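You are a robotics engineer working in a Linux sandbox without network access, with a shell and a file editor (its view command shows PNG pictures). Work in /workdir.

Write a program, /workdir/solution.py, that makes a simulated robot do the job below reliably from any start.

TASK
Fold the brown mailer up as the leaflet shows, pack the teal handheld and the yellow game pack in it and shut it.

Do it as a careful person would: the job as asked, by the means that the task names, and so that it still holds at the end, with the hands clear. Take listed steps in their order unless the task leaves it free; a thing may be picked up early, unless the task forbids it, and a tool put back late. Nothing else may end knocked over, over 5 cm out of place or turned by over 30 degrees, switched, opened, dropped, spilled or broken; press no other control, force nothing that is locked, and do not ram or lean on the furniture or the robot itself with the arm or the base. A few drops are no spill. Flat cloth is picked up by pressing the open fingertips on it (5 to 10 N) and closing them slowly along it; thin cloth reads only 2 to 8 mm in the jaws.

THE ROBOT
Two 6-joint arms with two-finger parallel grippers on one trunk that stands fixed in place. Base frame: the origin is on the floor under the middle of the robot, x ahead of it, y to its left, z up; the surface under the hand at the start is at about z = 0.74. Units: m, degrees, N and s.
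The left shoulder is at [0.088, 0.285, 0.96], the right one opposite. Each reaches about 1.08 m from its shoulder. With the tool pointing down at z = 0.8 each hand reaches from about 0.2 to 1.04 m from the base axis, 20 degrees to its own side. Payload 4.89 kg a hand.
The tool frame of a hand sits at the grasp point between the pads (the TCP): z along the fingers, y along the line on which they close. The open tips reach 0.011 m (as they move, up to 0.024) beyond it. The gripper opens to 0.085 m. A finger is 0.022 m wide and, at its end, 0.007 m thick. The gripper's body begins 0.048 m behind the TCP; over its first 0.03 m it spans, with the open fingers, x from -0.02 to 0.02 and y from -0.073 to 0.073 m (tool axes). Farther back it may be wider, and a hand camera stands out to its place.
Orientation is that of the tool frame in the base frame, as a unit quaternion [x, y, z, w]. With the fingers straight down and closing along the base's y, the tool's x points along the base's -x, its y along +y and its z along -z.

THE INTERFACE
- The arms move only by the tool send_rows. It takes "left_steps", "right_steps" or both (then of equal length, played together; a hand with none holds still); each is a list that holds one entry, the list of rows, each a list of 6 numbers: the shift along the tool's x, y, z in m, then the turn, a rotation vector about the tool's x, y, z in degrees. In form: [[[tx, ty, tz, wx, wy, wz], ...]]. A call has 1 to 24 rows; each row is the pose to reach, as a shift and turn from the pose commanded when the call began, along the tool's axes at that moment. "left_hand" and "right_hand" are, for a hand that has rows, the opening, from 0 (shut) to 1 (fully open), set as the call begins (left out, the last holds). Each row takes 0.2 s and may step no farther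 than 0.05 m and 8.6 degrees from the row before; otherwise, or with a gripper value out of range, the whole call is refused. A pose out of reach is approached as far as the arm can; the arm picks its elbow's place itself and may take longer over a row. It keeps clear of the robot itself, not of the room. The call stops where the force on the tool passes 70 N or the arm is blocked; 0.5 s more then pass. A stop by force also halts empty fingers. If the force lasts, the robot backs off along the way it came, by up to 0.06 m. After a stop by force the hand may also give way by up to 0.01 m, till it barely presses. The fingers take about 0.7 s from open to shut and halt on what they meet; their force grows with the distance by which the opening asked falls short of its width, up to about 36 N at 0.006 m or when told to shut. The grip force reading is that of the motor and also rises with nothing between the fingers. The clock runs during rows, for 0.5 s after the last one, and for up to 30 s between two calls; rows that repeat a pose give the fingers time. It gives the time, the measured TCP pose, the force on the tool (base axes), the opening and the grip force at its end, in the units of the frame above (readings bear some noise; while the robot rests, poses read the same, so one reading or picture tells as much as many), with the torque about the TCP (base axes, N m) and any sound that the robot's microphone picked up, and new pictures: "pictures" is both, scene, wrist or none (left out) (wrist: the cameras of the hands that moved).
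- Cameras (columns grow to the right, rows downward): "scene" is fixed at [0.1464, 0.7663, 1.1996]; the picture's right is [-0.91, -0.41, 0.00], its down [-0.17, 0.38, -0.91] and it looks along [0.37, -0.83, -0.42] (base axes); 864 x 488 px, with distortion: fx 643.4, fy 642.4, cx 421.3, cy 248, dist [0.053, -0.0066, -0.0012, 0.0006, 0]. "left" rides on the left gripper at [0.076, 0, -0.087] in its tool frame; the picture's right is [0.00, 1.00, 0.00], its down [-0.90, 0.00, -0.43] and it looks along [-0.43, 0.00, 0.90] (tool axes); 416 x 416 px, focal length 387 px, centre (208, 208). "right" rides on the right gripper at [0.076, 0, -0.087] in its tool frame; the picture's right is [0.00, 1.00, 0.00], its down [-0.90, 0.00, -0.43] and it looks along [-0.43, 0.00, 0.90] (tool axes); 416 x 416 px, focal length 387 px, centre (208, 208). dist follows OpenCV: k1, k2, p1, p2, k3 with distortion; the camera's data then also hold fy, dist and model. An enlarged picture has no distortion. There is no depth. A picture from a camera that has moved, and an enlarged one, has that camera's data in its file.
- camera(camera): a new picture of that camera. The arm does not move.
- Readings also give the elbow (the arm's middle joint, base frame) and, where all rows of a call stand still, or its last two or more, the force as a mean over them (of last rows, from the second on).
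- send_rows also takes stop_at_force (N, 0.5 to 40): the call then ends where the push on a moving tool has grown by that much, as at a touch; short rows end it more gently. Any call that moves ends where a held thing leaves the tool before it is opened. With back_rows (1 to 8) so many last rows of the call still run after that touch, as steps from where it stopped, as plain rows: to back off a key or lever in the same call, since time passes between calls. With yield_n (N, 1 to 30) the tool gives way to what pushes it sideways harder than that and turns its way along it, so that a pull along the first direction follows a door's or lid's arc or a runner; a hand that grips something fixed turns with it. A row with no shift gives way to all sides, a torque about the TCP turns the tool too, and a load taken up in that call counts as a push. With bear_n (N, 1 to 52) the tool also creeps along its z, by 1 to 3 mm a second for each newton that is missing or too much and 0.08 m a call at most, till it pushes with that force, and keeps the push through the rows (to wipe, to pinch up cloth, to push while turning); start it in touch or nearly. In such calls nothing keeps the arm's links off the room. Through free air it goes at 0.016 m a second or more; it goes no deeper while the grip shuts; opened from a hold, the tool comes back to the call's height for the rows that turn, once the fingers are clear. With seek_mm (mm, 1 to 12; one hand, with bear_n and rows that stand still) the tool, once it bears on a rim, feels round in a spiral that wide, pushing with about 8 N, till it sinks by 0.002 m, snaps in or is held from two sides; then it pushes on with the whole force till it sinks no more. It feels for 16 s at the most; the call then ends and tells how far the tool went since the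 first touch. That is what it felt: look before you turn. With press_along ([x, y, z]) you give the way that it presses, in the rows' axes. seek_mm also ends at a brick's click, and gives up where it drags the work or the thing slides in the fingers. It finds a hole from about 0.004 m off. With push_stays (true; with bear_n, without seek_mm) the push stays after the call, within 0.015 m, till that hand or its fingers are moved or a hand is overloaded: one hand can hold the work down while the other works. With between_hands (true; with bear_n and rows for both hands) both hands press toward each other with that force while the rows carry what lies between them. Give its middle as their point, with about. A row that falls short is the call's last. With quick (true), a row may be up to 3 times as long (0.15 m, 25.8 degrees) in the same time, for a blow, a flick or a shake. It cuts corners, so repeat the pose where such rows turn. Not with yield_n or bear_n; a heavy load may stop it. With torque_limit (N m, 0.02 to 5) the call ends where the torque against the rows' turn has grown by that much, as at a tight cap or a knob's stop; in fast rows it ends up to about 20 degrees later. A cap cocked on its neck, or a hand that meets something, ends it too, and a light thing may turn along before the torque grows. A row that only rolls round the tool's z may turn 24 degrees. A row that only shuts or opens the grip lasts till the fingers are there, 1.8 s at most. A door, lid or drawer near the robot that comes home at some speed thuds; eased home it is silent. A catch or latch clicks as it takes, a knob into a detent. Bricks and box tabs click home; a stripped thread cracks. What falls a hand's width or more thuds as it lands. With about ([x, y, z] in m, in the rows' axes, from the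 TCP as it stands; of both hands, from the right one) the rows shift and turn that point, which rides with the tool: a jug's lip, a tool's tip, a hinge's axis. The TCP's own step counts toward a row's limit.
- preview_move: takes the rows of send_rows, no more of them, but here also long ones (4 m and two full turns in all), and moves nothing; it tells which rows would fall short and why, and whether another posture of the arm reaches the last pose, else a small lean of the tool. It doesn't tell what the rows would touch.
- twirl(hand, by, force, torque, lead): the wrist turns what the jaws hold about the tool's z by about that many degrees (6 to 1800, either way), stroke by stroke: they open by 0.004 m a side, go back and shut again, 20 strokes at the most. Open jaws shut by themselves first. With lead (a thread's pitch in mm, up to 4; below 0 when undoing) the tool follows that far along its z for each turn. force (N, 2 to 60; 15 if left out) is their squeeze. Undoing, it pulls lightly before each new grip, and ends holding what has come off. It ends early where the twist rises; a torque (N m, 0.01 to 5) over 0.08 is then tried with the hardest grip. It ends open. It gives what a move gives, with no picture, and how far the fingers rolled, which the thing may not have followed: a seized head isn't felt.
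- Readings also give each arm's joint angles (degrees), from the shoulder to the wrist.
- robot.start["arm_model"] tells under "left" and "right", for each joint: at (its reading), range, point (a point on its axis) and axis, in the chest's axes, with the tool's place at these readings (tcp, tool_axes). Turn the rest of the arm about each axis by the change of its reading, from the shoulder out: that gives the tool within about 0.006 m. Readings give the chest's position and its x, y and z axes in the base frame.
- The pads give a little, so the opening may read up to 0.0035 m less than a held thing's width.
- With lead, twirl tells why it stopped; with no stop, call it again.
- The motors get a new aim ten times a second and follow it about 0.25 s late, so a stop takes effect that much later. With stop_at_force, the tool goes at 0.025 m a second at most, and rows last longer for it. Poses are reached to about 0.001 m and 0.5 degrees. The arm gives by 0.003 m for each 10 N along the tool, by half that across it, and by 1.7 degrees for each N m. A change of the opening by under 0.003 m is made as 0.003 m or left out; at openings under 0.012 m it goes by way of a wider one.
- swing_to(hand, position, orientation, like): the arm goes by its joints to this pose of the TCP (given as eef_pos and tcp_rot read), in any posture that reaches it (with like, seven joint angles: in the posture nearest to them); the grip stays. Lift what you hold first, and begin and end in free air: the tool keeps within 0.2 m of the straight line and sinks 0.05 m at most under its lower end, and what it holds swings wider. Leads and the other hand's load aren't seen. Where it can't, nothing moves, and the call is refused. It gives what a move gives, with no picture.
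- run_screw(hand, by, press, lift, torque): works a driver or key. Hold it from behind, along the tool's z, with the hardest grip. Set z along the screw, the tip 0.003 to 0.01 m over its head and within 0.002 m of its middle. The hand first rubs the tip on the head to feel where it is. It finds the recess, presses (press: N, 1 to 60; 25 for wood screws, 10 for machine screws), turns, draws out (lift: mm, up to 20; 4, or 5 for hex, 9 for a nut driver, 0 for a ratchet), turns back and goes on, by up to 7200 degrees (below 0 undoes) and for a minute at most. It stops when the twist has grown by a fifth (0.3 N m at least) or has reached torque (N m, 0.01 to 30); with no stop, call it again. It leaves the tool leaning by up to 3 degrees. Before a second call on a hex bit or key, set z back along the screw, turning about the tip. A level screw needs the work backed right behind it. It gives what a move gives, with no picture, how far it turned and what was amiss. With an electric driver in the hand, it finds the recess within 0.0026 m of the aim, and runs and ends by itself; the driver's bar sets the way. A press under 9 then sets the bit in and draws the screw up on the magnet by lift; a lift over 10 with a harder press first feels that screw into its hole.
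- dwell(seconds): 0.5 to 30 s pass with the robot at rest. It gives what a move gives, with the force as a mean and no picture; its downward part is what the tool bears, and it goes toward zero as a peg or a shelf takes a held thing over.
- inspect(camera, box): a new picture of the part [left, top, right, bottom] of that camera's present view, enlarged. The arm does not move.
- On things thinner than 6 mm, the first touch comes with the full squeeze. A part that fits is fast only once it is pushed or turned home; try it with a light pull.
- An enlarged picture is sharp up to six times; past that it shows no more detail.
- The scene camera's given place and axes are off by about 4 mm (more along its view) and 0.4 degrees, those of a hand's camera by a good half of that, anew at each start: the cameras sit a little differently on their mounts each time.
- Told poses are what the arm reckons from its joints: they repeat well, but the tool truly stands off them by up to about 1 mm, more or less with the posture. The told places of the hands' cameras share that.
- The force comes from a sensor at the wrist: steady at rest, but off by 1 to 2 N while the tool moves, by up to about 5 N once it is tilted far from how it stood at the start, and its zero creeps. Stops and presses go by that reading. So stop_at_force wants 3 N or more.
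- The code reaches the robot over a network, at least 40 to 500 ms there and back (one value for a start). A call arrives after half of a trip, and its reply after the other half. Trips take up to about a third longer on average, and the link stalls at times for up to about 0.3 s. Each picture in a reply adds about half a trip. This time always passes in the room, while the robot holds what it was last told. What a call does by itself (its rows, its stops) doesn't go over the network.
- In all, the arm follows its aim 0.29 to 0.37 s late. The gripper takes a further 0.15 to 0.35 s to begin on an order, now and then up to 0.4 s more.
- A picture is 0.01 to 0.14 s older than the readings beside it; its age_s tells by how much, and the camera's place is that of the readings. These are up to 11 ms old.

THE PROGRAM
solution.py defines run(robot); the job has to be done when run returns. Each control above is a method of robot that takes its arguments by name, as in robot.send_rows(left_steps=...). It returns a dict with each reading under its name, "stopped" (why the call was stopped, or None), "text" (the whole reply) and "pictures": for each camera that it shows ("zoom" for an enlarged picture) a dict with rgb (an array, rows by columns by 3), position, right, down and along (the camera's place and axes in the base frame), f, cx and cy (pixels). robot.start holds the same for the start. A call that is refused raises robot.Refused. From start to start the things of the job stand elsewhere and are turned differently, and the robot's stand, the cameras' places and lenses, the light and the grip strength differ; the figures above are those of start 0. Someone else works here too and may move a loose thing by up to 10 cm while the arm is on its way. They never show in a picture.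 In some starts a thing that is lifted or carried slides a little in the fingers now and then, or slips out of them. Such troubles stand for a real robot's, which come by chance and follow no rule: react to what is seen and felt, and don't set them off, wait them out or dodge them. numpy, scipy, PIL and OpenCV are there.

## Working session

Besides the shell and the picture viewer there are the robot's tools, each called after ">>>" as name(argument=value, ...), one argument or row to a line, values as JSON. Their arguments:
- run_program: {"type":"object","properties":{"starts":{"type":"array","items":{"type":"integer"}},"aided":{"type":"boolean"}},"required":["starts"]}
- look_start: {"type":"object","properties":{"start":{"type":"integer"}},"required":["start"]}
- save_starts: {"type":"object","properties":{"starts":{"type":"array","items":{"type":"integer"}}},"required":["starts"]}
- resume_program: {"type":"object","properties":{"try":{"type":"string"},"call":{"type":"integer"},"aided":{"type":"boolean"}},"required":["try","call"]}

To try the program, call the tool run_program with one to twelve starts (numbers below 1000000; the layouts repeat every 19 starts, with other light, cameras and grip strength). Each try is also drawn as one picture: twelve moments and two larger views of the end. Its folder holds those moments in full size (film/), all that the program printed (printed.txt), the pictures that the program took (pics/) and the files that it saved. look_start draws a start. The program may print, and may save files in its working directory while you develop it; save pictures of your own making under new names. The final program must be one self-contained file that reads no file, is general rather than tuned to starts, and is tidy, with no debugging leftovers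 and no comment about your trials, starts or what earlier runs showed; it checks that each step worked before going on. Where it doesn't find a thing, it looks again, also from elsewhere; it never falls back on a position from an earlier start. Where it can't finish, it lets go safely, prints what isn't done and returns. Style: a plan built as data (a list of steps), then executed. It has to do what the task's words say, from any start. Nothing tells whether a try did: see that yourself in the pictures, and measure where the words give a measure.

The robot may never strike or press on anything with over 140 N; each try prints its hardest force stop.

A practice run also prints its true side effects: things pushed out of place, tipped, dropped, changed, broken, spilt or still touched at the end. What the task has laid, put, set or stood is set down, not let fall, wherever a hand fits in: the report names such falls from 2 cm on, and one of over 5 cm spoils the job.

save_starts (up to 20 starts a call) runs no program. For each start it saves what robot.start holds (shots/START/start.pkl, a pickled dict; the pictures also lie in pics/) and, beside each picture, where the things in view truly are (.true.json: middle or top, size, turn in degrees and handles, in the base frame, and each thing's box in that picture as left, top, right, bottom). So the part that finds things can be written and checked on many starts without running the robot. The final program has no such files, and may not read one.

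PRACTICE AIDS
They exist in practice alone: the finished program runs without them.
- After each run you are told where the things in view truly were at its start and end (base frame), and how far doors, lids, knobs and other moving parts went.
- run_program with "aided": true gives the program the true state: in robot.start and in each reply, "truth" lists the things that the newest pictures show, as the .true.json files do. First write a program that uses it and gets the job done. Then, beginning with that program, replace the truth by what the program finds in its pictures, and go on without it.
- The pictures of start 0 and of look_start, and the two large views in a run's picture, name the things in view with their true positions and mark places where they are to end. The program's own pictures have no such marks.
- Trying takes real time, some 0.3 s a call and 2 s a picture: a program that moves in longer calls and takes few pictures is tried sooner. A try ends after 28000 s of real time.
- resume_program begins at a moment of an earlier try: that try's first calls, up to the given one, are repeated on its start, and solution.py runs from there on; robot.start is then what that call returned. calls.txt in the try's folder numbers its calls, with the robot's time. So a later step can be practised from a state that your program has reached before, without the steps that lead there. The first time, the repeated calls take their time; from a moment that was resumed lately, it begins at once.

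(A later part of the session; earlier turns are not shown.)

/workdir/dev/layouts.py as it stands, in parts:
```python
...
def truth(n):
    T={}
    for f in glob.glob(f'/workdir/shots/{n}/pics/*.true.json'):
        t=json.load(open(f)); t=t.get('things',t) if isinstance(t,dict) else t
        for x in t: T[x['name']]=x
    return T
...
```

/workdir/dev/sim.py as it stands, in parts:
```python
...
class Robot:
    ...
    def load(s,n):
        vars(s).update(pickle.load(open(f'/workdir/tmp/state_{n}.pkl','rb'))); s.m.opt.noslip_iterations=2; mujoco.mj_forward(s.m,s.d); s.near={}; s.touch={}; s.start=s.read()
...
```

```bash
cd /workdir && cat dev/sim.py; cat r.sh l.sh last.sh dev/vt.py dev/layouts.py dev/mont.py; cat solution.py | tail -12
```

```text
"""Rough local stand-in for the robot: floating compliant grippers + creased blank + arm capsules (clearance only)."""
import sys,pickle,copy,numpy as np,mujoco,cv2
from scipy.spatial.transform import Rotation as Rot
sys.path.insert(0,'/workdir/dev'); from layouts import truth
H=('left','right'); TH=2.7
def mir(p,su,sv=1): return [(su*a,sv*b) for a,b in p]
def rect(a,b,c,d): return [(a,c),(b,c),(b,d),(a,d)]
EAR=[(92.7,59.3),(140.5,59.3),(144,63),(144,97),(119,111),(92.7,113.5)]
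WING=[(84.7,118),(100,122),(120,141),(134.3,163),(134.3,199.5),(84.7,217.5)]
FLAP=[(80.7,224.9),(80.7,256),(75,271),(60,277.5)]; FLAP+=mir(FLAP,-1)[::-1]
PAN={'base':(None,(0,0),None,rect(-95.9,95.9,-56.4,56.4),0),
 'front wall':('base',(0,-56.4),(-1,0),rect(-92.5,92.5,-115.2,-56.4),185),'back wall':('base',(0,56.4),(1,0),rect(-92.5,92.5,56.4,115.4),185),
 'lid':('back wall',(0,115.4),(1,0),rect(-84.5,84.5,115.4,224.9),170),'tuck flap':('lid',(0,224.9),(1,0),FLAP,161)}
for n,s in (('right',1),('left',-1)):
    PAN[n+' front ear']=('front wall',(s*92.5,0),(0,-s),mir(EAR,s,-1),54); PAN[n+' back ear']=('back wall',(s*92.5,0),(0,-s),mir(EAR,s),54)
    PAN[n+' lid wing']=('lid',(s*84.5,0),(0,-s),mir(WING,s),100)
    PAN[n+' outer wall']=('base',(s*95.9,0),(0,-s),mir(rect(95.9,154.8,-58,58),s),116)
    PAN[n+' wall top']=(n+' outer wall',(s*154.8,0),(0,-s),mir(rect(154.8,161.7,-53.8,53.8),s),122)
    PAN[n+' inner wall']=(n+' wall top',(s*161.7,0),(0,-s),mir([(161.7,-53.6),(218.3,-50.6),(218.3,50.6),(161.7,53.6)],s),108)
f=lambda a:' '.join('%.5f'%x for x in np.ravel(a))
def panel(n):
    par,hp,ax,poly,w=PAN[n]; s=''
    if par: s=f'<body name="{n}" gravcomp=".76"><joint name="{n}" pos="{f(np.r_[hp,0]/1e3)}" axis="{f(np.r_[ax,0])}" armature="1e-4" damping="{w*2e-5}" frictionloss="{w*1e-4}"/>'
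    s+=f'<geom name="{n}" type="mesh" mesh="{n}" density="800" friction="0.62" solref="0.006 1" solimp="0.95 0.99 0.001" rgba=".8 .62 .42 1"/>'
    return s+''.join(panel(c) for c in PAN if PAN[c][0]==n)+('</body>' if par else '')
def hand(h):
    k=h[0].upper(); g=lambda n,a,c='.25 .25 .25':f'<geom name="{k}:{n}" {a} rgba="{c} 1" class="h{k}"/>'
    s=f'<body name="{h}" gravcomp="1">'+''.join(f'<joint name="{h}{i}" type="slide" axis="{f(np.eye(3)[i])}" stiffness="{(6000,6000,3400)[i]}" damping="200"/>' for i in range(3))
    s+=f'<joint name="{h}r" type="ball" stiffness="40" damping="1.6" armature="0.01" pos="0 0 0"/><inertial pos="0 0 0" mass="2" diaginertia=".01 .01 .01"/><body pos="0 0 -0.1384" gravcomp="1">'
    s+=g('body','type="cylinder" size=".039 .028" pos="0 0 .024"')+g('palm','type="box" size=".02 .037 .014" pos="0 0 .067"')
    s+=g('cam','type="box" size=".014 .014 .012" pos=".081 0 .041" euler="0 -25.4 0"')+g('stalk','type="capsule" size=".006" fromto=".03 0 .02 .08 0 .04"')+g('block','type="box" size=".01 .016 .023" pos="-.047 0 .05"')
    for j,q in enumerate(('1 0 0 0','0 0 0 1')):
        n=f'{h}{j}'
        s+=f'<body quat="{q}" gravcomp="1"><body pos="0 .0306 .0549" gravcomp="1"><joint name="{n}d" axis="1 0 0" range="0 47" armature=".005" damping=".1"/>'+g(f'driver{j}','type="capsule" size=".008" fromto="0 0 0 0 .0315 -.0061"')
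        s+=f'<body name="{n}c" pos="0 .0315 -.0061" gravcomp="1"><joint axis="1 0 0" range="-90 0" armature=".001" stiffness="8" damping=".05"/>'+g(f'coupler{j}','type="box" size=".011 .0055 .03" pos="0 .003 .025" euler="-7 0 0"')+'</body></body>'
        s+=f'<body pos="0 .0132 .0609" gravcomp="1"><joint axis="1 0 0" range="-17 47" armature=".001" stiffness=".05" springref="150" damping=".00125"/>'+g(f'link{j}','type="box" size=".0195 .005 .033" pos="0 .0185 .022" euler="-40 0 0"')
        s+=f'<body name="{n}f" pos="0 .055 .0375" gravcomp="1"><joint axis="1 0 0" range="-50 50" armature=".001" pos="0 -.018 .0065"/>'+g(f'back{j}','type="mesh" mesh="fol"')
        s+=g(f'pad{j}','type="box" size=".011 .0033 .01875" pos="0 -.0222 .03227" friction=".8" priority="1"','.9 .3 .3')+'</body></body></body>'
    return s+'</body></body>'
CAPS=[('shoulder',.062),('upper',.052),('elbow',.056),('fore',.042),('w1',.043),('w2',.043),('w3',.041)]
def model(T,xs):
    m=T['brown mailer']; q=lambda y:f(Rot.from_euler('z',y,degrees=True).as_quat()[[3,0,1,2]])
    x='<mujoco><option timestep="0.002" cone="elliptic" impratio="40" integrator="implicitfast"/><default><joint solreflimit=".005 1" solimplimit=".95 .99 .001"/>'
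    x+='<default class="hL"><geom contype="2" conaffinity="5" solref=".004 1" solimp=".95 .99 .001" friction=".5"/></default><default class="hR"><geom contype="4" conaffinity="3" solref=".004 1" solimp=".95 .99 .001" friction=".5"/></default></default><asset>'
    for n,p in PAN.items(): x+=f'<mesh name="{n}" vertex="{f([[a/1e3,b/1e3,z*TH/2e3] for a,b in p[3] for z in (-1,1)])}"/>'
    x+=f'<mesh name="fol" vertex="{f([[a,b,c] for a in (-.0105,.0105) for b,c in ((-.019,.0455),(-.0135,.0455),(-.011,.02),(.005,0),(0,-.005),(-.022,.002),(-.023,.01))])}"/></asset><worldbody>'
    x+='<geom name="table" type="box" size=".5 .8 .02" pos=".68 -.42 .72" friction=".6" rgba=".8 .8 .8 1" solref=".004 1"/><geom name="platform" type="box" size=".2 .55 .1" pos="-.03 0 .7" rgba=".2 .2 .3 1"/>'
    x+=f'<geom name="shelf" type="box" size=".15 .8 .02" pos="{xs+.15} -.42 1.268" rgba=".6 .6 .5 1"/>'
    l=T['mailer leaflet']; x+=f'<body pos="{f(l["centre"])}" quat="{q(l["yaw"])}"><geom name="leaflet" type="box" size=".21 .003 .162" euler="-35 0 0" rgba="1 1 1 1"/></body>'
    x+=f'<body name="base" gravcomp=".76" pos="{f(m["centre"][:2])} .74136" quat="{q(m["yaw"])}"><freejoint name="base"/>'+panel('base')+'</body>'
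    for n,ms,c,sz in (('teal handheld',.12,'.1 .6 .65',(.06,.026,.009)),('yellow game pack',.03,'.9 .8 .1',(.026,.021,.0085))):
        x+=f'<body name="{n}" pos="{f(T[n]["centre"])}" quat="{q(T[n]["yaw"])}"><freejoint/><geom name="{n}" type="box" size="{f(sz)}" mass="{ms}" friction=".4" rgba="{c} 1"/></body>'
    for h in H:
        x+=hand(h)+''.join(f'<body name="{h}{n}" mocap="true"><geom name="{h[0].upper()}:{n}" type="capsule" size="{r} .05" contype="0" conaffinity="0" rgba=".5 .65 .85 1"/></body>' for n,r in CAPS)
    x+='</worldbody><equality>'
    for h in H: x+=''.join(f'<connect anchor="0 0 0" body1="{h}{j}f" body2="{h}{j}c" solimp=".95 .99 .001" solref=".005 1"/>' for j in (0,1))+f'<joint joint1="{h}0d" joint2="{h}1d" solimp=".95 .99 .001" solref=".005 1"/>'
    x+='</equality><actuator>'+''.join(f'<position joint="{h}0d" kp="70" kv="3" forcerange="-4 4"/>' for h in H)+'</actuator></mujoco>'
    m=mujoco.MjModel.from_xml_string(x)
    m.opt.noslip_iterations=2
    return m
def P(p,R): T=np.eye(4); T[:3,3]=p; T[:3,:3]=R; return T
class Arm:
    def __init__(s,a):
        k=[0,1,3,4,5,6]; s.at=np.radians(np.array(a['at'])[k]); s.rng=np.radians(np.array(a['range'])[k]); s.p=np.array(a['point'])[k]+[0,0,.96]; s.a=np.array(a['axis'])[k]; s.a/=np.linalg.norm(s.a,axis=1)[:,None]
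        s.T=P(np.array(a['tcp'])+[0,0,.96],Rot.from_matrix(np.array(a['tool_axes']).T).as_matrix()); s.q=s.at.copy()
    def fk(s,q):
        R=np.eye(3); t=np.zeros(3); ps=[]; ax=[]; Rs=Rot.from_rotvec(s.a*(q-s.at)[:,None]).as_matrix()
        for i in range(6):
            ps.append(R@s.p[i]+t); ax.append(R@s.a[i]); t=R@(s.p[i]-Rs[i]@s.p[i])+t; R=R@Rs[i]
        return P(t,R)@s.T,np.array(ps),np.array(ax)
    def ik(s,G):
        s.q=getattr(s,'good',s.q).copy()
        for _ in range(30):
            T,ps,ax=s.fk(s.q); e=np.r_[G[:3,3]-T[:3,3],Rot.from_matrix(G[:3,:3]@T[:3,:3].T).as_rotvec()*.2]
            if np.linalg.norm(e)<2e-4: break
            J=np.vstack([np.cross(ax,T[:3,3]-ps).T,ax.T*.2]); s.q=np.clip(s.q+np.clip(J.T@np.linalg.solve(J@J.T+2e-4*np.eye(6),e),-.2,.2),*s.rng.T)
        if np.linalg.norm(e)<2e-3 and s.q[2]>.25: s.good=s.q.copy()
        u=lambda v:v/np.linalg.norm(v); z=T[:3,2]; wc=T[:3,3]-z*.242; side=u(ax[1]*(ax[1]@(ps[1]-ps[0]))); w=u(ps[4]-ps[3]); w2=u(wc-ps[4]); e2=ps[2]+side*.131
        s.caps=[(ps[0],ps[1]+side*.02),(ps[1],e2),(e2+side*.02,ps[2]),(ps[2],ps[3]),(ps[3]-w*.01,ps[4]+w*.015),(ps[4]-w2*.015,wc),(wc-z*.015,wc+z*.065)]
        return np.linalg.norm(e)
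class Robot:
    class Refused(Exception): pass
    def __init__(s,n,box=None):
        T=truth(n); st=pickle.load(open(f'/workdir/shots/{n}/start.pkl','rb')); b=T['brown mailer']
        T.setdefault('mailer leaflet',dict(centre=[max(b['centre'][0]+.42,.9*(n==2)),0,.873],yaw=-90))
        xs=max(.64,b['centre'][0]+.26)
        if box: b['centre'][:2]=box[:2]; b['yaw']=box[2]
        s.m=m=model(T,xs); s.d=d=mujoco.MjData(m); s.arm={h:Arm(st['arm_model'][h]) for h in H}; s.t=0
        s.cmd={h:P(st[h+'_eef_pos'],Rot.from_quat(st[h+'_tcp_rot']).as_matrix()) for h in H}; s.aim=copy.deepcopy(s.cmd); s.off={h:np.zeros(3) for h in H}; s.bear={h:None for h in H}; s.grip={h:0. for h in H}
        s.adr={h:m.joint(h+'0').qposadr[0] for h in H}; s.rest={n:0. for n in PAN if n!='base'}; s.lock=set(); s.J={n:(m.joint(n).id,m.joint(n).qposadr[0]) for n in s.rest}
        for h in H: s.put(h,s.cmd[h]); d.qpos[s.adr[h]:s.adr[h]+7]=m.qpos_spring[s.adr[h]:s.adr[h]+7]
        s.names=[m.geom(i).name for i in range(m.ngeom)]; L=[i for i,n in enumerate(s.names) if n[:2]=='L:']; R=[i for i,n in enumerate(s.names) if n[:2]=='R:']; gid=lambda n:m.geom(n).id
        tipg=lambda i:s.names[i][2:5] in('pad','bac'); armg=lambda i:s.names[i][2:] in dict(CAPS)
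        pr=[(a,b) for a in L for b in R]+[(a,gid(n)) for a in L+R for n in ('leaflet','platform','shelf') if s.names[a][2:] not in('shoulder','upper')]+[(a,gid(n)) for a in L+R if not tipg(a) for n in ['table','teal handheld','yellow game pack']+list(PAN)]
        pr+=[(a,b) for S in(L,R) for a in S if s.names[a][2:] in('cam','block','body','coupler0','coupler1') for b in S if s.names[b][2:] in('fore','upper','shoulder')]
        s.pairs=np.array(pr); s.near={}; s.touch={}; s.peak={h:0 for h in H}; mujoco.mj_forward(m,d); s.check(); s.start=s.read()
    def put(s,h,T): s.m.qpos_spring[s.adr[h]:s.adr[h]+7]=np.r_[T[:3,3]+s.off[h],Rot.from_matrix(T[:3,:3]).as_quat()[[3,0,1,2]]]
    def pose(s,h): b=s.d.body(h); return P(b.xpos,b.xmat.reshape(3,3))
    def raw(s,h): v=s.m.joint(h+'0').dofadr[0]; return s.d.qfrc_constraint[v:v+3].copy()
    def force(s,h): return vars(s).setdefault('F',{k:np.zeros(3) for k in H})[h].copy()
    def ang(s,n): return np.degrees(s.d.qpos[s.J[n][1]])
    def tick(s):
        m,d=s.m,s.d
        for n,(j,a) in s.J.items():
            th=np.degrees(d.qpos[a]); r=s.rest[n]
            if n not in s.lock:
                if th-r>9: r=max(r,min((.39+.001*th)*th-2,th-9)); r+=max(0,min(.61,.4+.00145*th)*th-r)*.01/2.2
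                elif r-th>12: r+=min(0,(.595*th+ (0.38*r if r>0 else 0))-r)*.01/.8
                s.rest[n]=r
            e=th-r; m.jnt_stiffness[j]=PAN[n][4]*1.1e-3/np.radians(10)*(30 if n in s.lock else 1); m.qpos_spring[a]=np.radians(th-(e if n in s.lock else 8.5*np.tanh(e/8.5)+.006*e))
        for h in H:
            ns=[h+' outer wall',h+' wall top',h+' inner wall']
            if ns[0] not in s.lock and sum(s.ang(n) for n in ns)>264 and s.ang(ns[0])>84:
                for n in ns: s.lock.add(n); s.rest[n]=90.
                s.click=True
            if s.bear[h]: dr,n=s.bear[h]; s.off[h]+=dr*np.clip((n+s.force(h)@dr)*.002,-.03,.03)*.01
            s.put(h,s.aim[h]); i=H.index(h); d.ctrl[i]+=np.clip(s.grip[h]-d.ctrl[i],-.012,.012); s.peak[h]=max(s.peak[h],np.linalg.norm(s.force(h)))
        mujoco.mj_step(m,d,5); s.t+=.01
        for h in H: s.F[h]=s.force(h)*.88+.12*s.raw(h)
    def check(s):
        m,d=s.m,s.d
        for h in H:
            A=s.arm[h]; e=A.ik(s.pose(h))
            if A.q[2]<.45: s.near[(h,'ELBOW')]=min(s.near.get((h,'ELBOW'),99),np.degrees(A.q[2]))
            if e>.002: s.near[(h,'UNREACHED')]=min(s.near.get((h,'UNREACHED'),0),-e*1e3)
            for (n,r),(a,b) in zip(CAPS,A.caps):
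                i=m.body(h+n).mocapid[0]; d.mocap_pos[i]=(a+b)/2; q=np.zeros(4); mujoco.mju_quatZ2Vec(q,b-a); d.mocap_quat[i]=q; g=m.geom(h[0].upper()+':'+n).id; m.geom_size[g,1]=np.linalg.norm(b-a)/2; m.geom_rbound[g]=m.geom_size[g,1]+r; m.geom_aabb[g,5]=m.geom_rbound[g]
        mujoco.mj_kinematics(m,d); a,b=s.pairs.T
        for i,j in s.pairs[np.linalg.norm(d.geom_xpos[a]-d.geom_xpos[b],axis=1)<m.geom_rbound[a]+m.geom_rbound[b]+.04]:
            x=mujoco.mj_geomDistance(m,d,i,j,.04,None)*1e3; k=(s.names[i],s.names[j])
            if x<(4 if k[1] in PAN else 35 if k[1][1]==':' else 14) and x!=0: s.near[k]=min(s.near.get(k,99),x)
        w=np.zeros(6)
        for c in range(d.ncon):
            k=sorted((s.names[d.contact[c].geom1],s.names[d.contact[c].geom2]))
            if k[0][1]==':' and k[1]!='table': mujoco.mj_contactForce(m,d,c,w); k=(k[0].rstrip('01'),k[1]); s.touch[k]=max(s.touch.get(k,0),w[0])
    def read(s):
        r=dict(t=s.t,stopped=None,text='click' if getattr(s,'click',0) else '',pictures={}); s.click=False
        for h in H:
            T=s.pose(h); r[h+'_eef_pos']=T[:3,3]; r[h+'_tcp_rot']=Rot.from_matrix(T[:3,:3]).as_quat(); r[h+'_ft_force']=s.force(h); k=h[0].upper()
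            r[h+'_finger_gap']=np.linalg.norm(s.d.geom(k+':pad0').xpos-s.d.geom(k+':pad1').xpos)-.0066; r[h+'_grip_force']=0; q=np.degrees(s.arm[h].q); r[h+'_joint angles']=list(np.insert(q,2,0))
        def th(n,b): B=s.d.body(b); R=B.xmat.reshape(3,3); return dict(name=n,centre=[round(float(v),4) for v in B.xpos],yaw=round(float(np.degrees(np.arctan2(R[1,0],R[0,0]))),1),tilt=round(float(np.degrees(np.arccos(min(1,R[2,2])))),1))
        r['truth']=[th('brown mailer','base'),th('teal handheld','teal handheld'),th('yellow game pack','yellow game pack')]+[dict(name='brown mailer '+n,now=round(s.ang(n),1)) for n in s.rest]
        return r
    def camera(s,camera): return s.read()
    def wait(s,t):
        for i in range(int(t*100)): s.tick()
        s.check()
    def dwell(s,seconds): s.wait(seconds); return s.read()
    def send_rows(s,bear_n=None,push_stays=False,press_along=(0,0,1),stop_at_force=None,**k):
        W={}
        for h in H:
            if h+'_steps' in k:
                s.cmd[h][:3,3]+=s.off[h]; s.aim[h]=s.cmd[h].copy(); s.off[h]=np.zeros(3); s.bear[h]=(s.cmd[h][:3,:3]@np.array(press_along,float),bear_n) if bear_n else None
                W[h]=np.vstack([np.zeros(6),k[h+'_steps'][0]]); dl=np.diff(W[h],axis=0); assert len(W[h])<26 and np.linalg.norm(dl[:,:3],axis=1).max()<.0501*(3 if k.get('quick') else 1)
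            if h+'_hand' in k: g=k[h+'_hand']*.0854; s.grip[h]=float(np.arccos(np.clip((g/2-.0057)/.0575,-1,1))-np.arctan2(.044,.037))+(.06 if g==0 else 0)
        N=len(next(iter(W.values())))-1; f0={h:s.force(h) for h in W}; stop=None
        for i in range(N*20):
            for h,w in W.items():
                x=w[i//20]+(w[i//20+1]-w[i//20])*(i%20+1)/20; s.aim[h]=s.cmd[h]@P(x[:3],Rot.from_rotvec(x[3:],degrees=True).as_matrix())
            s.tick()
            if i%20==19: s.check()
            if any(np.linalg.norm(s.force(h))>70 or (stop_at_force and np.linalg.norm(s.force(h)-f0[h])>stop_at_force) for h in W): stop='stopped by force'; break
        for h in W: s.cmd[h]=s.aim[h].copy()
        s.wait(.5+(.8 if bear_n else 0))
        for h in W:
            if not push_stays: s.bear[h]=None
        r=s.read(); r['stopped']=stop; s.wait(.1); return r
    def save(s,n='last'):
        pickle.dump({k:v for k,v in vars(s).items() if k not in('film','start')},open(f'/workdir/tmp/state_{n}.pkl','wb'))
    def load(s,n):
        vars(s).update(pickle.load(open(f'/workdir/tmp/state_{n}.pkl','rb'))); s.m.opt.noslip_iterations=2; mujoco.mj_forward(s.m,s.d); s.near={}; s.touch={}; s.start=s.read()
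    def report(s):
        o={}
        for (a,b),v in s.near.items(): k=a.rstrip('01')+'~'+b.rstrip('01'); o[k]=min(o.get(k,99),v)
        if o: print('   near:',' '.join(f'{k}={v:.0f}' for k,v in sorted(o.items(),key=lambda x:x[1])[:10]))
        print('   touch:',' '.join(f'{a}>{"".join(w[0] for w in b.split())}={v:.0f}' for (a,b),v in s.touch.items()),'| peak',*['%.0f'%s.peak[h] for h in H]); s.near={}; s.touch={}; s.peak={h:0 for h in H}
    def draw(s,az=-35,el=25,size=.42,at=(0,20,70),N=330):
        B=s.d.body('base'); R=B.xmat.reshape(3,3); yaw=np.arctan2(R[1,0],R[0,0]); Z=Rot.from_euler('z',yaw).as_matrix(); c=B.xpos+Z@np.array(at)/1e3
        V=Z@Rot.from_euler('xz',[-el,az],degrees=True).as_matrix(); eye=c-V[:,1]*1.0; u=(np.arange(N)/N-.5)*size
        v=(V[:,1]+u[None,:,None]*V[:,0]-u[:,None,None]*V[:,2]).reshape(-1,3); v/=np.linalg.norm(v,axis=1)[:,None]
        hide=[i for i,n in enumerate(s.names) if n[2:] in('shoulder','upper','elbow','fore') or n in('platform','shelf') or (n=='leaflet' and abs(az)>80)]; s.m.geom_group[hide]=3
        gid=np.zeros(N*N,np.int32); dist=np.zeros(N*N); a=(s.m,s.d,eye,v.ravel(),np.array([1,0,0,0,0,0],np.uint8),1,-1,gid,dist)
        try: mujoco.mj_multiRay(*a,N*N,5.)
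        except TypeError: mujoco.mj_multiRay(*a,None,N*N,5.)
        p=(v*dist[:,None]).reshape(N,N,3); n=np.cross(np.gradient(p,axis=0),np.gradient(p,axis=1)); n/=np.linalg.norm(n,axis=2,keepdims=True)+1e-12
        G=gid.reshape(N,N); im=s.m.geom_rgba[G,:3]*(.55+.6*abs(n@(V@[.45,-.55,.7])))[...,None]; im[G<0]=1; im[(G!=np.roll(G,1,0))|(G!=np.roll(G,1,1))]*=.5
        return (np.clip(im,0,1)[:,:,::-1]*255).astype(np.uint8)
    def snap(s,tag='',**k):
        im=np.ascontiguousarray(s.draw(**k)); cv2.putText(im,tag,(4,14),0,.45,(0,0,255)); s.__dict__.setdefault('film',[]).append(im)
        F=s.film+[im*0]*(-len(s.film)%min(4,len(s.film))); c=min(4,len(s.film)); cv2.imwrite('/workdir/tmp/sim.png',np.vstack([np.hstack(F[i:i+c]) for i in range(0,len(F),c)]))
if __name__=='__main__':
    r=Robot(int(sys.argv[1]) if sys.argv[1].isdigit() else 4,eval(sys.argv[3]) if len(sys.argv)>3 else None); sys.argv[1].isdigit() or r.load(sys.argv[1]); ns={}; exec(compile(open(sys.argv[2]).read(),sys.argv[2],'exec'),ns); ns['run'](r); r.save(); r.report(); print('t=%.0f'%r.t)
#!/bin/bash
# r.sh "body of run"
cd /workdir; cat dev/lib.py dev/ops.py > solution.py; echo "
def run(robot):
    g=Rig(robot); sync(g); $1" >> solution.py; python3 -m py_compile solution.py
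#!/bin/bash
# l.sh START "body" [pose]
cd /workdir; cat dev/lib.py dev/ops.py > tmp/loc.py; echo "
def run(robot):
    g=Rig(robot); sync(g); $2" >> tmp/loc.py; python3 dev/sim.py $1 tmp/loc.py $3 | cut -c1-200
#!/bin/bash
cd /workdir; d=$(ls -d runs/* | sort -V | tail -1); echo $d; cat $d/printed.txt | cut -c1-${1:-220}; cp $d/film.png tmp/film.png
import sys,pickle,time,glob; sys.path.insert(0,'/workdir/dev')
from layouts import truth
from rect import load
exec(open('/workdir/src/10_geometry.py').read()+open('/workdir/src/20_vision.py').read())
np.set_printoptions(precision=2,suppress=True,linewidth=200)
def overlay(view,things,scale=2):
    im=np.ascontiguousarray((np.clip(cv2.resize(view.rgb,None,fx=scale,fy=scale,interpolation=cv2.INTER_CUBIC),0,1)*255).astype(np.uint8)[:,:,::-1])
    h=cv2.resize(view.hidden,None,fx=scale,fy=scale,interpolation=cv2.INTER_NEAREST)>0; im[h]=im[h]*.6+np.array([60,0,60])
    for th,st in things:
        if not st: continue
        so=th.solids(st); sm=view.outline(so); mf=view.misfit(th,so,sm); c=np.vstack(so)[sm[:,:2].astype(int)]; px=view.project(c[:,0]*(1-sm[:,2:])+c[:,1]*sm[:,2:])
        for p,m in zip(px,mf): cv2.circle(im,tuple(int(v) for v in ((p+.5)*scale-.5)*4),5,(0,200,0) if abs(m)<.7 else (0,0,255) if m>0 else (255,0,0),-1,shift=2)
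    return im
def err(st,t,per=360): return 'none' if not st else '%5.1f %5.1f %5.1f'%(st['x']-t['centre'][0]*1e3,st['y']-t['centre'][1]*1e3,wrap(st['yaw']-t['yaw'],per))
if __name__=='__main__':
  for n in range(19):
    T=truth(n); st=pickle.load(open(f'shots/{n}/start.pkl','rb')); t0=time.time()
    v=View(st['pictures']['scene'],np.zeros(6),[]); m=search_mailer(v,MAILER.flat,range(0,360,15)); a=search_item(v,HANDHELD); b=search_item(v,GAME_PACK)
    print(n,err(m,T['brown mailer']),m and '%.2f'%v.agreement(MAILER,m),'|',err(a,T['teal handheld'],180),'|',err(b,T['yellow game pack'],180),'| %.1fs'%(time.time()-t0))
    cv2.imwrite(f'tmp/o{n}.png',overlay(v,[(MAILER,m),(HANDHELD,a),(GAME_PACK,b)]))
import json,glob,numpy as np,cv2,sys
sys.path.insert(0,'/workdir/dev'); from rect import *
def truth(n):
    T={}
    for f in glob.glob(f'/workdir/shots/{n}/pics/*.true.json'):
        t=json.load(open(f)); t=t.get('things',t) if isinstance(t,dict) else t
        for x in t: T[x['name']]=x
    return T
if __name__=='__main__':
  out=[]
  for n in range(19):
    S=0.3; x,y=np.meshgrid(np.arange(1050,100,-1/S),np.arange(550,-550,-1/S),indexing='ij')
    P=np.stack([x/1000,y/1000,np.full(x.shape,0.741)],-1); im=np.zeros(x.shape+(3,),np.uint8)
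    for cam in ('left','right','scene'):
        c=load(f'/workdir/shots/{n}/pics/000_{cam}'); m=project(c,P).astype(np.float32)
        ok=((P-c['position'])@np.array(c['along'])>0.05)&(m[...,0]>0)&(m[...,1]>0)&(m[...,0]<c['rgb'].shape[1]-1)&(m[...,1]<c['rgb'].shape[0]-1)
        r=cv2.remap(c['rgb'],m[...,0],m[...,1],cv2.INTER_LINEAR); im[ok]=r[ok]
    for gx in range(200,1001,200): cv2.line(im,(0,int((1050-gx)*S)),(8,int((1050-gx)*S)),(255,0,0),1)
    cv2.putText(im,str(n),(10,15),0,0.5,(255,0,0),2); out.append(im)
  out.append(out[0]*0)
  cv2.imwrite('/workdir/tmp/v.png',np.vstack([np.hstack(out[i:i+5]) for i in range(0,20,5)])[:,:,::-1])
import sys
from PIL import Image, ImageDraw
out=sys.argv[1]; cols=int(sys.argv[2]); w=int(sys.argv[3]); fs=sys.argv[4:]
ims=[Image.open(f).convert('RGB') for f in fs]
ims=[i.resize((w,int(i.size[1]*w/i.size[0])),Image.LANCZOS) for i in ims]
h=max(i.size[1] for i in ims)
W=Image.new('RGB',(w*cols,h*((len(ims)+cols-1)//cols)))
for j,i in enumerate(ims):
    ImageDraw.Draw(i).text((3,3),fs[j].split('/')[-1],fill=(255,0,0))
    W.paste(i,((j%cols)*w,(j//cols)*h))
W.save(out)
    g.move(**{h:[behind(f) for f in np.linspace(f0,15,7)]},step=0.02); rep(g,'15',SV2)
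    g.move(**{h:[behind(f) for f in np.linspace(20,47,6)]},step=0.02); rep(g,'47',SV2)
    for f,x,sg,rho in((47,60,36,47),(48,65,36,44),(49,72,36,42),(50,82,35,41),(51,92,35,40),(52,102,34,39),(53,111,33,38),(54,119,32,38)):
        T,W,t=vee(f,x,sg,rho); g.move(**{h:T},grip={h:W}); rep(g,f'vee {W:.0f} {t:.0f}',SV2 if x in(65,92,119) else None)
    g.move(**{h:[vee(61,119,32,38)[0],vee(67,114,32,36)[0]]},step=0.004); rep(g,'in',SV2)
    g.move(**{h:[rear(lid(f,78),t,W) for f,t in ((69,20),(72,8),(75,-4))]},step=0.006,turn=5); rep(g,'past',SV2)
    unpress(g,OTHER[h]); g.move(**{OTHER[h]:tip(g,[-s*200,0,150],tool(-s*30))})
    g.move(**{h:[rear(lid(f,78),-7,W) for f in (80,85,89,92.5)]},step=0.005); wait(g,4); rep(g,'down',SV2)
    g.move(**{h:pose([0,0,.06])@g.cmd[h]},step=0.01); rep(g,'off',SV2)

def run(robot):
    g=Rig(robot); sync(g); g.only='l tf llw rlw bw'.split(); go(g,'right',[[60,110,250]],tool(0,0,(1,0,0))); unclamp(g,'left'); hold_ridge(g,'left'); shut(g,'right'); go(g,'right',[[200,0,200]],D); wait(g,10); rep(g,'end',SV2)
```

```bash
cd /workdir && cat runs/044_start4/printed.txt | tail -40; ls runs/044_start4 runs/044_start4/pics | head -40; ls shots/4 shots/4/pics; python3 -c "
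import pickle
s=pickle.load(open('shots/4/start.pkl','rb'))
for k,v in s.items():
    if k=='pictures':
        for c,p in v.items(): print(c,{a:(b if a!='rgb' else b.shape) for a,b in p.items()})
    else: print(k,v)
"
```

```text
holder tip [-89.3   5.2  63. ] aim [-90.9   5.   65.5]
behind t=398 L [-4.1 -8.1 31.2] R [1.6 0.1 0.4] | bw=90 llw=95 l=-31 rlw=96 tf=67 | [0.469, 0.017, 0.741] -95.0 0
15 t=400 L [-3.  -7.  31.3] R [1.8 1.6 0.5] | bw=91 llw=95 l=12 rlw=96 tf=66 | [0.469, 0.017, 0.741] -95.0 0
47 t=402 L [-3.2 -6.9 31.2] R [1.2 1.5 1.9] | bw=91 llw=95 l=43 rlw=96 tf=66 | [0.469, 0.017, 0.741] -95.0 0
vee 73 -9 t=404 L [-3.4 -6.6 31.2] R [1.5 1.4 0.9] | bw=91 llw=95 l=44 rlw=96 tf=66 | [0.469, 0.017, 0.741] -95.0 0
vee 69 -6 t=406 L [-2.9 -5.8 30.6] R [ 0.  -0.2  1. ] | bw=91 llw=95 l=45 rlw=96 tf=68 | [0.469, 0.017, 0.741] -95.0 0
vee 65 -2 t=407 L [-3.3 -5.7 30.6] R [1.  1.3 1.2] | bw=91 llw=95 l=47 rlw=96 tf=74 | [0.469, 0.017, 0.741] -95.0 0
vee 59 5 t=409 L [-3.  -5.5 30.8] R [-0.8 -1.3  2.9] | bw=91 llw=95 l=48 rlw=96 tf=84 | [0.469, 0.017, 0.741] -95.0 0
vee 54 11 t=411 L [-2.7 -5.6 30.9] R [ 0.6 -2.4  2.8] | bw=91 llw=95 l=49 rlw=96 tf=92 | [0.469, 0.017, 0.741] -95.0 0
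vee 48 18 t=412 L [-3.1 -5.7 31.3] R [ 0.1 -3.   2.9] | bw=91 llw=95 l=50 rlw=96 tf=102 | [0.469, 0.017, 0.741] -95.0 0
vee 43 24 t=414 L [-2.3 -5.1 30.5] R [-2.3 -3.1  4.2] | bw=91 llw=95 l=50 rlw=96 tf=110 | [0.469, 0.017, 0.741] -95.0 0
vee 38 31 t=416 L [-1.9 -3.8 29.5] R [-0.5 -4.4  3. ] | bw=91 llw=95 l=52 rlw=96 tf=118 | [0.469, 0.017, 0.741] -95.0 0
(left the tool)
in t=419 L [-2.  -3.9 30.7] R [-1.9 -5.3  5. ] | bw=91 llw=95 l=65 rlw=96 tf=114 | [0.469, 0.017, 0.741] -95.0 0
(left the tool)
past t=422 L [-2.7 -4.  30.5] R [0.9 0.8 3.1] | bw=91 llw=95 l=73 rlw=96 tf=102 | [0.469, 0.017, 0.741] -95.0 0
down t=432 L [-0.  -0.8  0.3] R [ 1.8 -1.9  4.6] | bw=91 llw=95 l=91 rlw=96 tf=88 | [0.469, 0.016, 0.741] -95.0 0
off t=434 L [-0.2 -0.7  0.2] R [1.1 0.3 0.1] | bw=91 llw=95 l=91 rlw=96 tf=88 | [0.469, 0.016, 0.741] -95.0 0
end t=448 L [-0.1 -0.4  0.1] R [ 0.5 -0.9  0. ] | bw=91 llw=95 l=91 rlw=96 tf=88 | [0.469, 0.016, 0.741] -95.0 0
runs/044_start4:
calls.txt
film
film.png
pics
printed.txt
solution.py

runs/044_start4/pics:
310_scene.json
310_scene.png
311_scene.json
311_scene.png
318_scene.json
318_scene.png
320_scene.json
320_scene.png
322_scene.json
322_scene.png
324_scene.json
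324_scene.png
326_scene.json
326_scene.png
328_scene.json
328_scene.png
330_scene.json
330_scene.png
332_scene.json
332_scene.png
334_scene.json
334_scene.png
336_scene.json
336_scene.png
338_scene.json
338_scene.png
341_scene.json
341_scene.png
344_scene.json
344_scene.png
349_scene.json
shots/4:
pics
start.pkl

shots/4/pics:
000_left.json
000_left.png
000_left.true.json
000_right.json
000_right.png
000_right.true.json
000_scene.json
000_scene.png
000_scene.true.json
stopped None
text t: 0.0
left_eef_pos: [0.6734, 0.437, 1.0664]
left_tcp_rot: [-0.001, 1.0, 0.0, 0.0]
left_ft_force: [0.0, 0.0, 0.0]
left_wrist_torque: [0.0, 0.0, 0.0]
left_finger_gap: 0.0853
left_grip_force: 0.0
left_joint angles: [-14.1, 15.3, 0.0, 83.7, 99.0, 90.0, -14.1]
left_elbow: [0.17, 0.4411, 1.37]
right_eef_pos: [0.665, -0.2504, 1.0322]
right_tcp_rot: [0.0, 1.0, 0.0, 0.0]
right_ft_force: [0.0, 0.0, 0.0]
right_wrist_torque: [0.0, 0.0, 0.0]
right_finger_gap: 0.0853
right_grip_force: 0.1
right_joint angles: [3.3, 18.1, 0.0, 85.1, 103.3, 90.0, 3.3]
right_elbow: [0.192, -0.4051, 1.364]
chest position: [-0.0, 0.0002, 0.9601]
chest axes: [[1.0, 0.0004, 0.0], [-0.0004, 1.0, 0.0], [0.0, 0.0, 1.0]]
t 0.0
left_eef_pos [0.6734, 0.437, 1.0664]
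left_tcp_rot [-0.001, 1.0, 0.0, 0.0]
left_ft_force [0.0, 0.0, 0.0]
left_wrist_torque [0.0, 0.0, 0.0]
left_finger_gap 0.0853
left_grip_force 0.0
left_joint angles [-14.1, 15.3, 0.0, 83.7, 99.0, 90.0, -14.1]
left_elbow [0.17, 0.4411, 1.37]
right_eef_pos [0.665, -0.2504, 1.0322]
right_tcp_rot [0.0, 1.0, 0.0, 0.0]
right_ft_force [0.0, 0.0, 0.0]
right_wrist_torque [0.0, 0.0, 0.0]
right_finger_gap 0.0853
right_grip_force 0.1
right_joint angles [3.3, 18.1, 0.0, 85.1, 103.3, 90.0, 3.3]
right_elbow [0.192, -0.4051, 1.364]
chest position [-0.0, 0.0002, 0.9601]
chest axes [[1.0, 0.0004, 0.0], [-0.0004, 1.0, 0.0], [0.0, 0.0, 1.0]]
scene {'position': array([ 0.1497, -0.6304,  1.134 ]), 'right': array([ 0.8574, -0.5146,  0.    ]), 'down': array([-0.1604, -0.2673, -0.9502]), 'along': array([ 0.4889,  0.8147, -0.3117]), 'f': 649.9, 'cx': 421.3, 'cy': 248.0, 'fy': 648.8, 'dist': array([ 0.053 , -0.0066, -0.0012,  0.0006,  0.    ]), 'model': 'radial', 'age_s': 0.051, 'rgb': (488, 864, 3)}
right {'position': array([ 0.59  , -0.2508,  1.1194]), 'right': array([-0.0012,  1.    ,  0.0012]), 'down': array([9.025e-01, 6.000e-04, 4.308e-01]), 'along': array([ 0.4307,  0.0017, -0.9025]), 'f': 386.8, 'cx': 208.0, 'cy': 208.0, 'age_s': 0.025, 'rgb': (416, 416, 3)}
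left {'position': array([0.5983, 0.4362, 1.1542]), 'right': array([-0.0017,  1.    ,  0.0011]), 'down': array([0.9028, 0.0011, 0.4302]), 'along': array([ 0.4302,  0.0017, -0.9028]), 'f': 386.8, 'cx': 208.0, 'cy': 208.0, 'age_s': 0.023, 'rgb': (416, 416, 3)}
arm_model {'left': {'at': [-14.15, 15.31, 0.0, 83.72, 99.0, 90.01, -14.09], 'range': [[-170.0, 170.0], [-95.0, 112.0], [0.0, 0.0], [2.0, 164.0], [-66.0, 273.0], [-170.0, 170.0], [-175.0, 175.0]], 'point': [[0.06, 0.42, 0.0], [0.0937, 0.2862, 0.0], [0.0937, 0.2862, 0.0], [0.1705, 0.4406, 0.4099], [0.5459, 0.5353, 0.3484], [0.577, 0.4121, 0.3484], [0.6739, 0.4366, 0.2484]], 'axis': [[0.0, 0.0, -1.0], [-0.2444, 0.9697, 0.0], [0.0, 0.0, 0.0], [-0.2444, 0.9697, 0.0], [0.2444, -0.9697, 0.0], [0.9697, 0.2444, -0.0004], [0.0005, -0.0001, 1.0]], 'slides': [False, False, False, False, False, False, False], 'tcp': [0.6738, 0.4366, 0.1064], 'tool_axes': [[-1.0, -0.001, 0.0005], [-0.001, 1.0, 0.0001], [-0.0005, 0.0001, -1.0]]}, 'right': {'at': [3.31, 18.1, 0.0, 85.14, 103.25, 89.99, 3.3], 'range': [[-170.0, 170.0], [-95.0, 112.0], [0.0, 0.0], [2.0, 164.0], [-66.0, 273.0], [-170.0, 170.0], [-175.0, 175.0]], 'point': [[0.06, -0.42, 0.0], [0.052, -0.2822, 0.0], [0.052, -0.2822, 0.0], [0.1914, -0.4054, 0.404], [0.5724, -0.3833, 0.3142], [0.5651, -0.2565, 0.3142], [0.6649, -0.2507, 0.2142]], 'axis': [[0.0, 0.0, 1.0], [-0.0578, 0.9983, 0.0], [0.0, 0.0, 0.0], [-0.0578, 0.9983, 0.0], [0.0578, -0.9983, 0.0], [-0.9983, -0.0578, -0.0002], [0.0002, 0.0002, -1.0]], 'slides': [False, False, False, False, False, False, False], 'tcp': [0.6649, -0.2507, 0.0722], 'tool_axes': [[-1.0, -0.0002, -0.0002], [-0.0002, 1.0, 0.0002], [0.0002, 0.0002, -1.0]]}}
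```

```bash
cd /workdir && python3 dev/layouts.py && python3 - <<'E'
import sys,pickle; sys.path.insert(0,'dev')
from layouts import truth
import numpy as np
for n in range(19):
    T=truth(n); s=pickle.load(open(f'shots/{n}/start.pkl','rb'))
    f=lambda k:('%4.0f %4.0f %4.0f'%(T[k]['centre'][0]*1e3,T[k]['centre'][1]*1e3,T[k]['yaw'])) if k in T else '   -    -    -'
    print('%2d'%n,'M',f('brown mailer'),'| H',f('teal handheld'),'| P',f('yellow game pack'),'| L',f('mailer leaflet'),'| cam',np.round(s['pictures']['scene']['position'],2),'| L',np.round(s['left_eef_pos'],2),'R',np.round(s['right_eef_pos'],2),[ (k,np.round(T[k]['centre'][:2],2).tolist()) for k in T if not k.startswith(('brown','teal h','yellow game','mailer l'))])
E
```

```text
 0 M  431   77  -95 | H  582 -201 -124 | P  631  272   87 | L    -    -    - | cam [0.15 0.77 1.2 ] | L [0.53 0.38 1.06] R [ 0.55 -0.12  1.02] []
 1 M  389   -3  -91 | H  534 -268    2 | P  528  221  165 | L  825  -25  -92 | cam [0.24 0.72 1.17] | L [0.65 0.25 1.03] R [ 0.6  -0.32  1.08] [('yellow cloth', [0.54, -0.41])]
 2 M  509 -121  131 | H  650 -340   50 | P  494  152  -14 | L    -    -    - | cam [ 0.09 -0.83  1.09] | L [0.59 0.17 1.06] R [ 0.49 -0.37  1.02] [('yellow cloth', [0.64, -0.51])]
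 3 M  399   20 -106 | H  588 -244  -22 | P  699   81 -114 | L  913   73  -85 | cam [ 0.32 -0.8   1.22] | L [0.66 0.26 0.99] R [ 0.59 -0.22  1.05] [('yellow cloth', [0.64, -0.41])]
 4 M  490   90  -96 | H  609 -185   32 | P  657  272 -140 | L  927  -43  -97 | cam [ 0.15 -0.63  1.13] | L [0.67 0.44 1.07] R [ 0.66 -0.25  1.03] [('yellow cloth', [0.69, -0.36])]
 5 M  368   16 -101 | H  352 -268 -179 | P  556  242 -100 | L  777  -74  -81 | cam [ 0.28 -0.85  1.14] | L [0.52 0.22 1.01] R [ 0.57 -0.27  1.03] [('yellow cloth', [0.54, -0.41])]
 6 M  384   50  -71 | H  580 -196  -48 | P  572  311 -104 | L  807  114  -82 | cam [ 0.15 -1.03  1.37] | L [0.62 0.31 0.98] R [ 0.54 -0.14  0.99] [('yellow cloth', [0.54, -0.36])]
 7 M  386    3  -97 | H  615 -200   21 | P  522  257  -34 | L    -    -    - | cam [ 0.32 -0.8   1.18] | L [0.63 0.22 1.05] R [ 0.52 -0.21  1.07] [('yellow cloth', [0.64, -0.41])]
 8 M  336  -41  -54 | H  535 -207 -121 | P  552  238   55 | L  808  -40 -105 | cam [0.22 0.79 1.09] | L [0.54 0.16 1.06] R [ 0.65 -0.28  0.96] [('yellow cloth', [0.54, -0.41])]
 9 M  318   65  -70 | H  526 -209 -174 | P  491  326   88 | L  800   50  -98 | cam [0.35 0.95 1.16] | L [0.64 0.43 1.08] R [ 0.54 -0.15  0.99] [('yellow cloth', [0.54, -0.36])]
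10 M  481   12  -78 | H  656 -191  -31 | P  567  295 -133 | L    -    -    - | cam [0.13 0.73 1.11] | L [0.52 0.22 1.08] R [ 0.53 -0.18  1.03] []
11 M  475  -56 -106 | H  457 -325 -146 | P  687  175 -161 | L    -    -    - | cam [0.3  0.66 1.24] | L [0.66 0.26 0.99] R [ 0.61 -0.4   1.05] [('yellow cloth', [0.64, -0.46])]
12 M  448   27  -62 | H  571 -239  -87 | P  455  257  134 | L  825  -44 -103 | cam [0.38 0.86 1.05] | L [0.56 0.28 1.07] R [ 0.62 -0.25  1.05] [('yellow cloth', [0.54, -0.41])]
13 M  354   40 -101 | H  580 -167  -17 | P  541  215   55 | L    -    -    - | cam [ 0.12 -1.03  1.34] | L [0.51 0.23 0.98] R [ 0.58 -0.21  1.01] [('yellow cloth', [0.59, -0.36])]
14 M  326  -36  -95 | H  498 -307  -24 | P  590  147  130 | L  778  -95  -94 | cam [0.2  0.71 1.14] | L [0.59 0.18 1.03] R [ 0.64 -0.43  1.08] [('yellow cloth', [0.54, -0.46])]
15 M  354  -89  -82 | H  531 -297   35 | P  556  158  111 | L  737 -139  -92 | cam [0.05 0.62 1.24] | L [0.62 0.15 1.03] R [ 0.53 -0.3   1.05] [('yellow cloth', [0.54, -0.46])]
16 M  390   13 -111 | H  642 -224 -103 | P  634   92  155 | L  860  -22 -109 | cam [0.13 1.04 1.35] | L [0.68 0.29 1.04] R [ 0.63 -0.24  1.02] [('yellow cloth', [0.59, -0.46])]
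17 M  313   -5  -93 | H  516 -277  110 | P  424  194  -64 | L  715 -158  -92 | cam [ 0.21 -0.07  1.75] | L [0.61 0.17 1.03] R [ 0.52 -0.3   1.07] [('yellow cloth', [0.54, -0.46])]
18 M  350  -87  -87 | H  605 -336  -22 | P  676   59   57 | L  855  -32  -96 | cam [ 0.05 -0.91  1.05] | L [0.61 0.06 0.98] R [ 0.49 -0.34  0.99] [('yellow cloth', [0.59, -0.51])]
```

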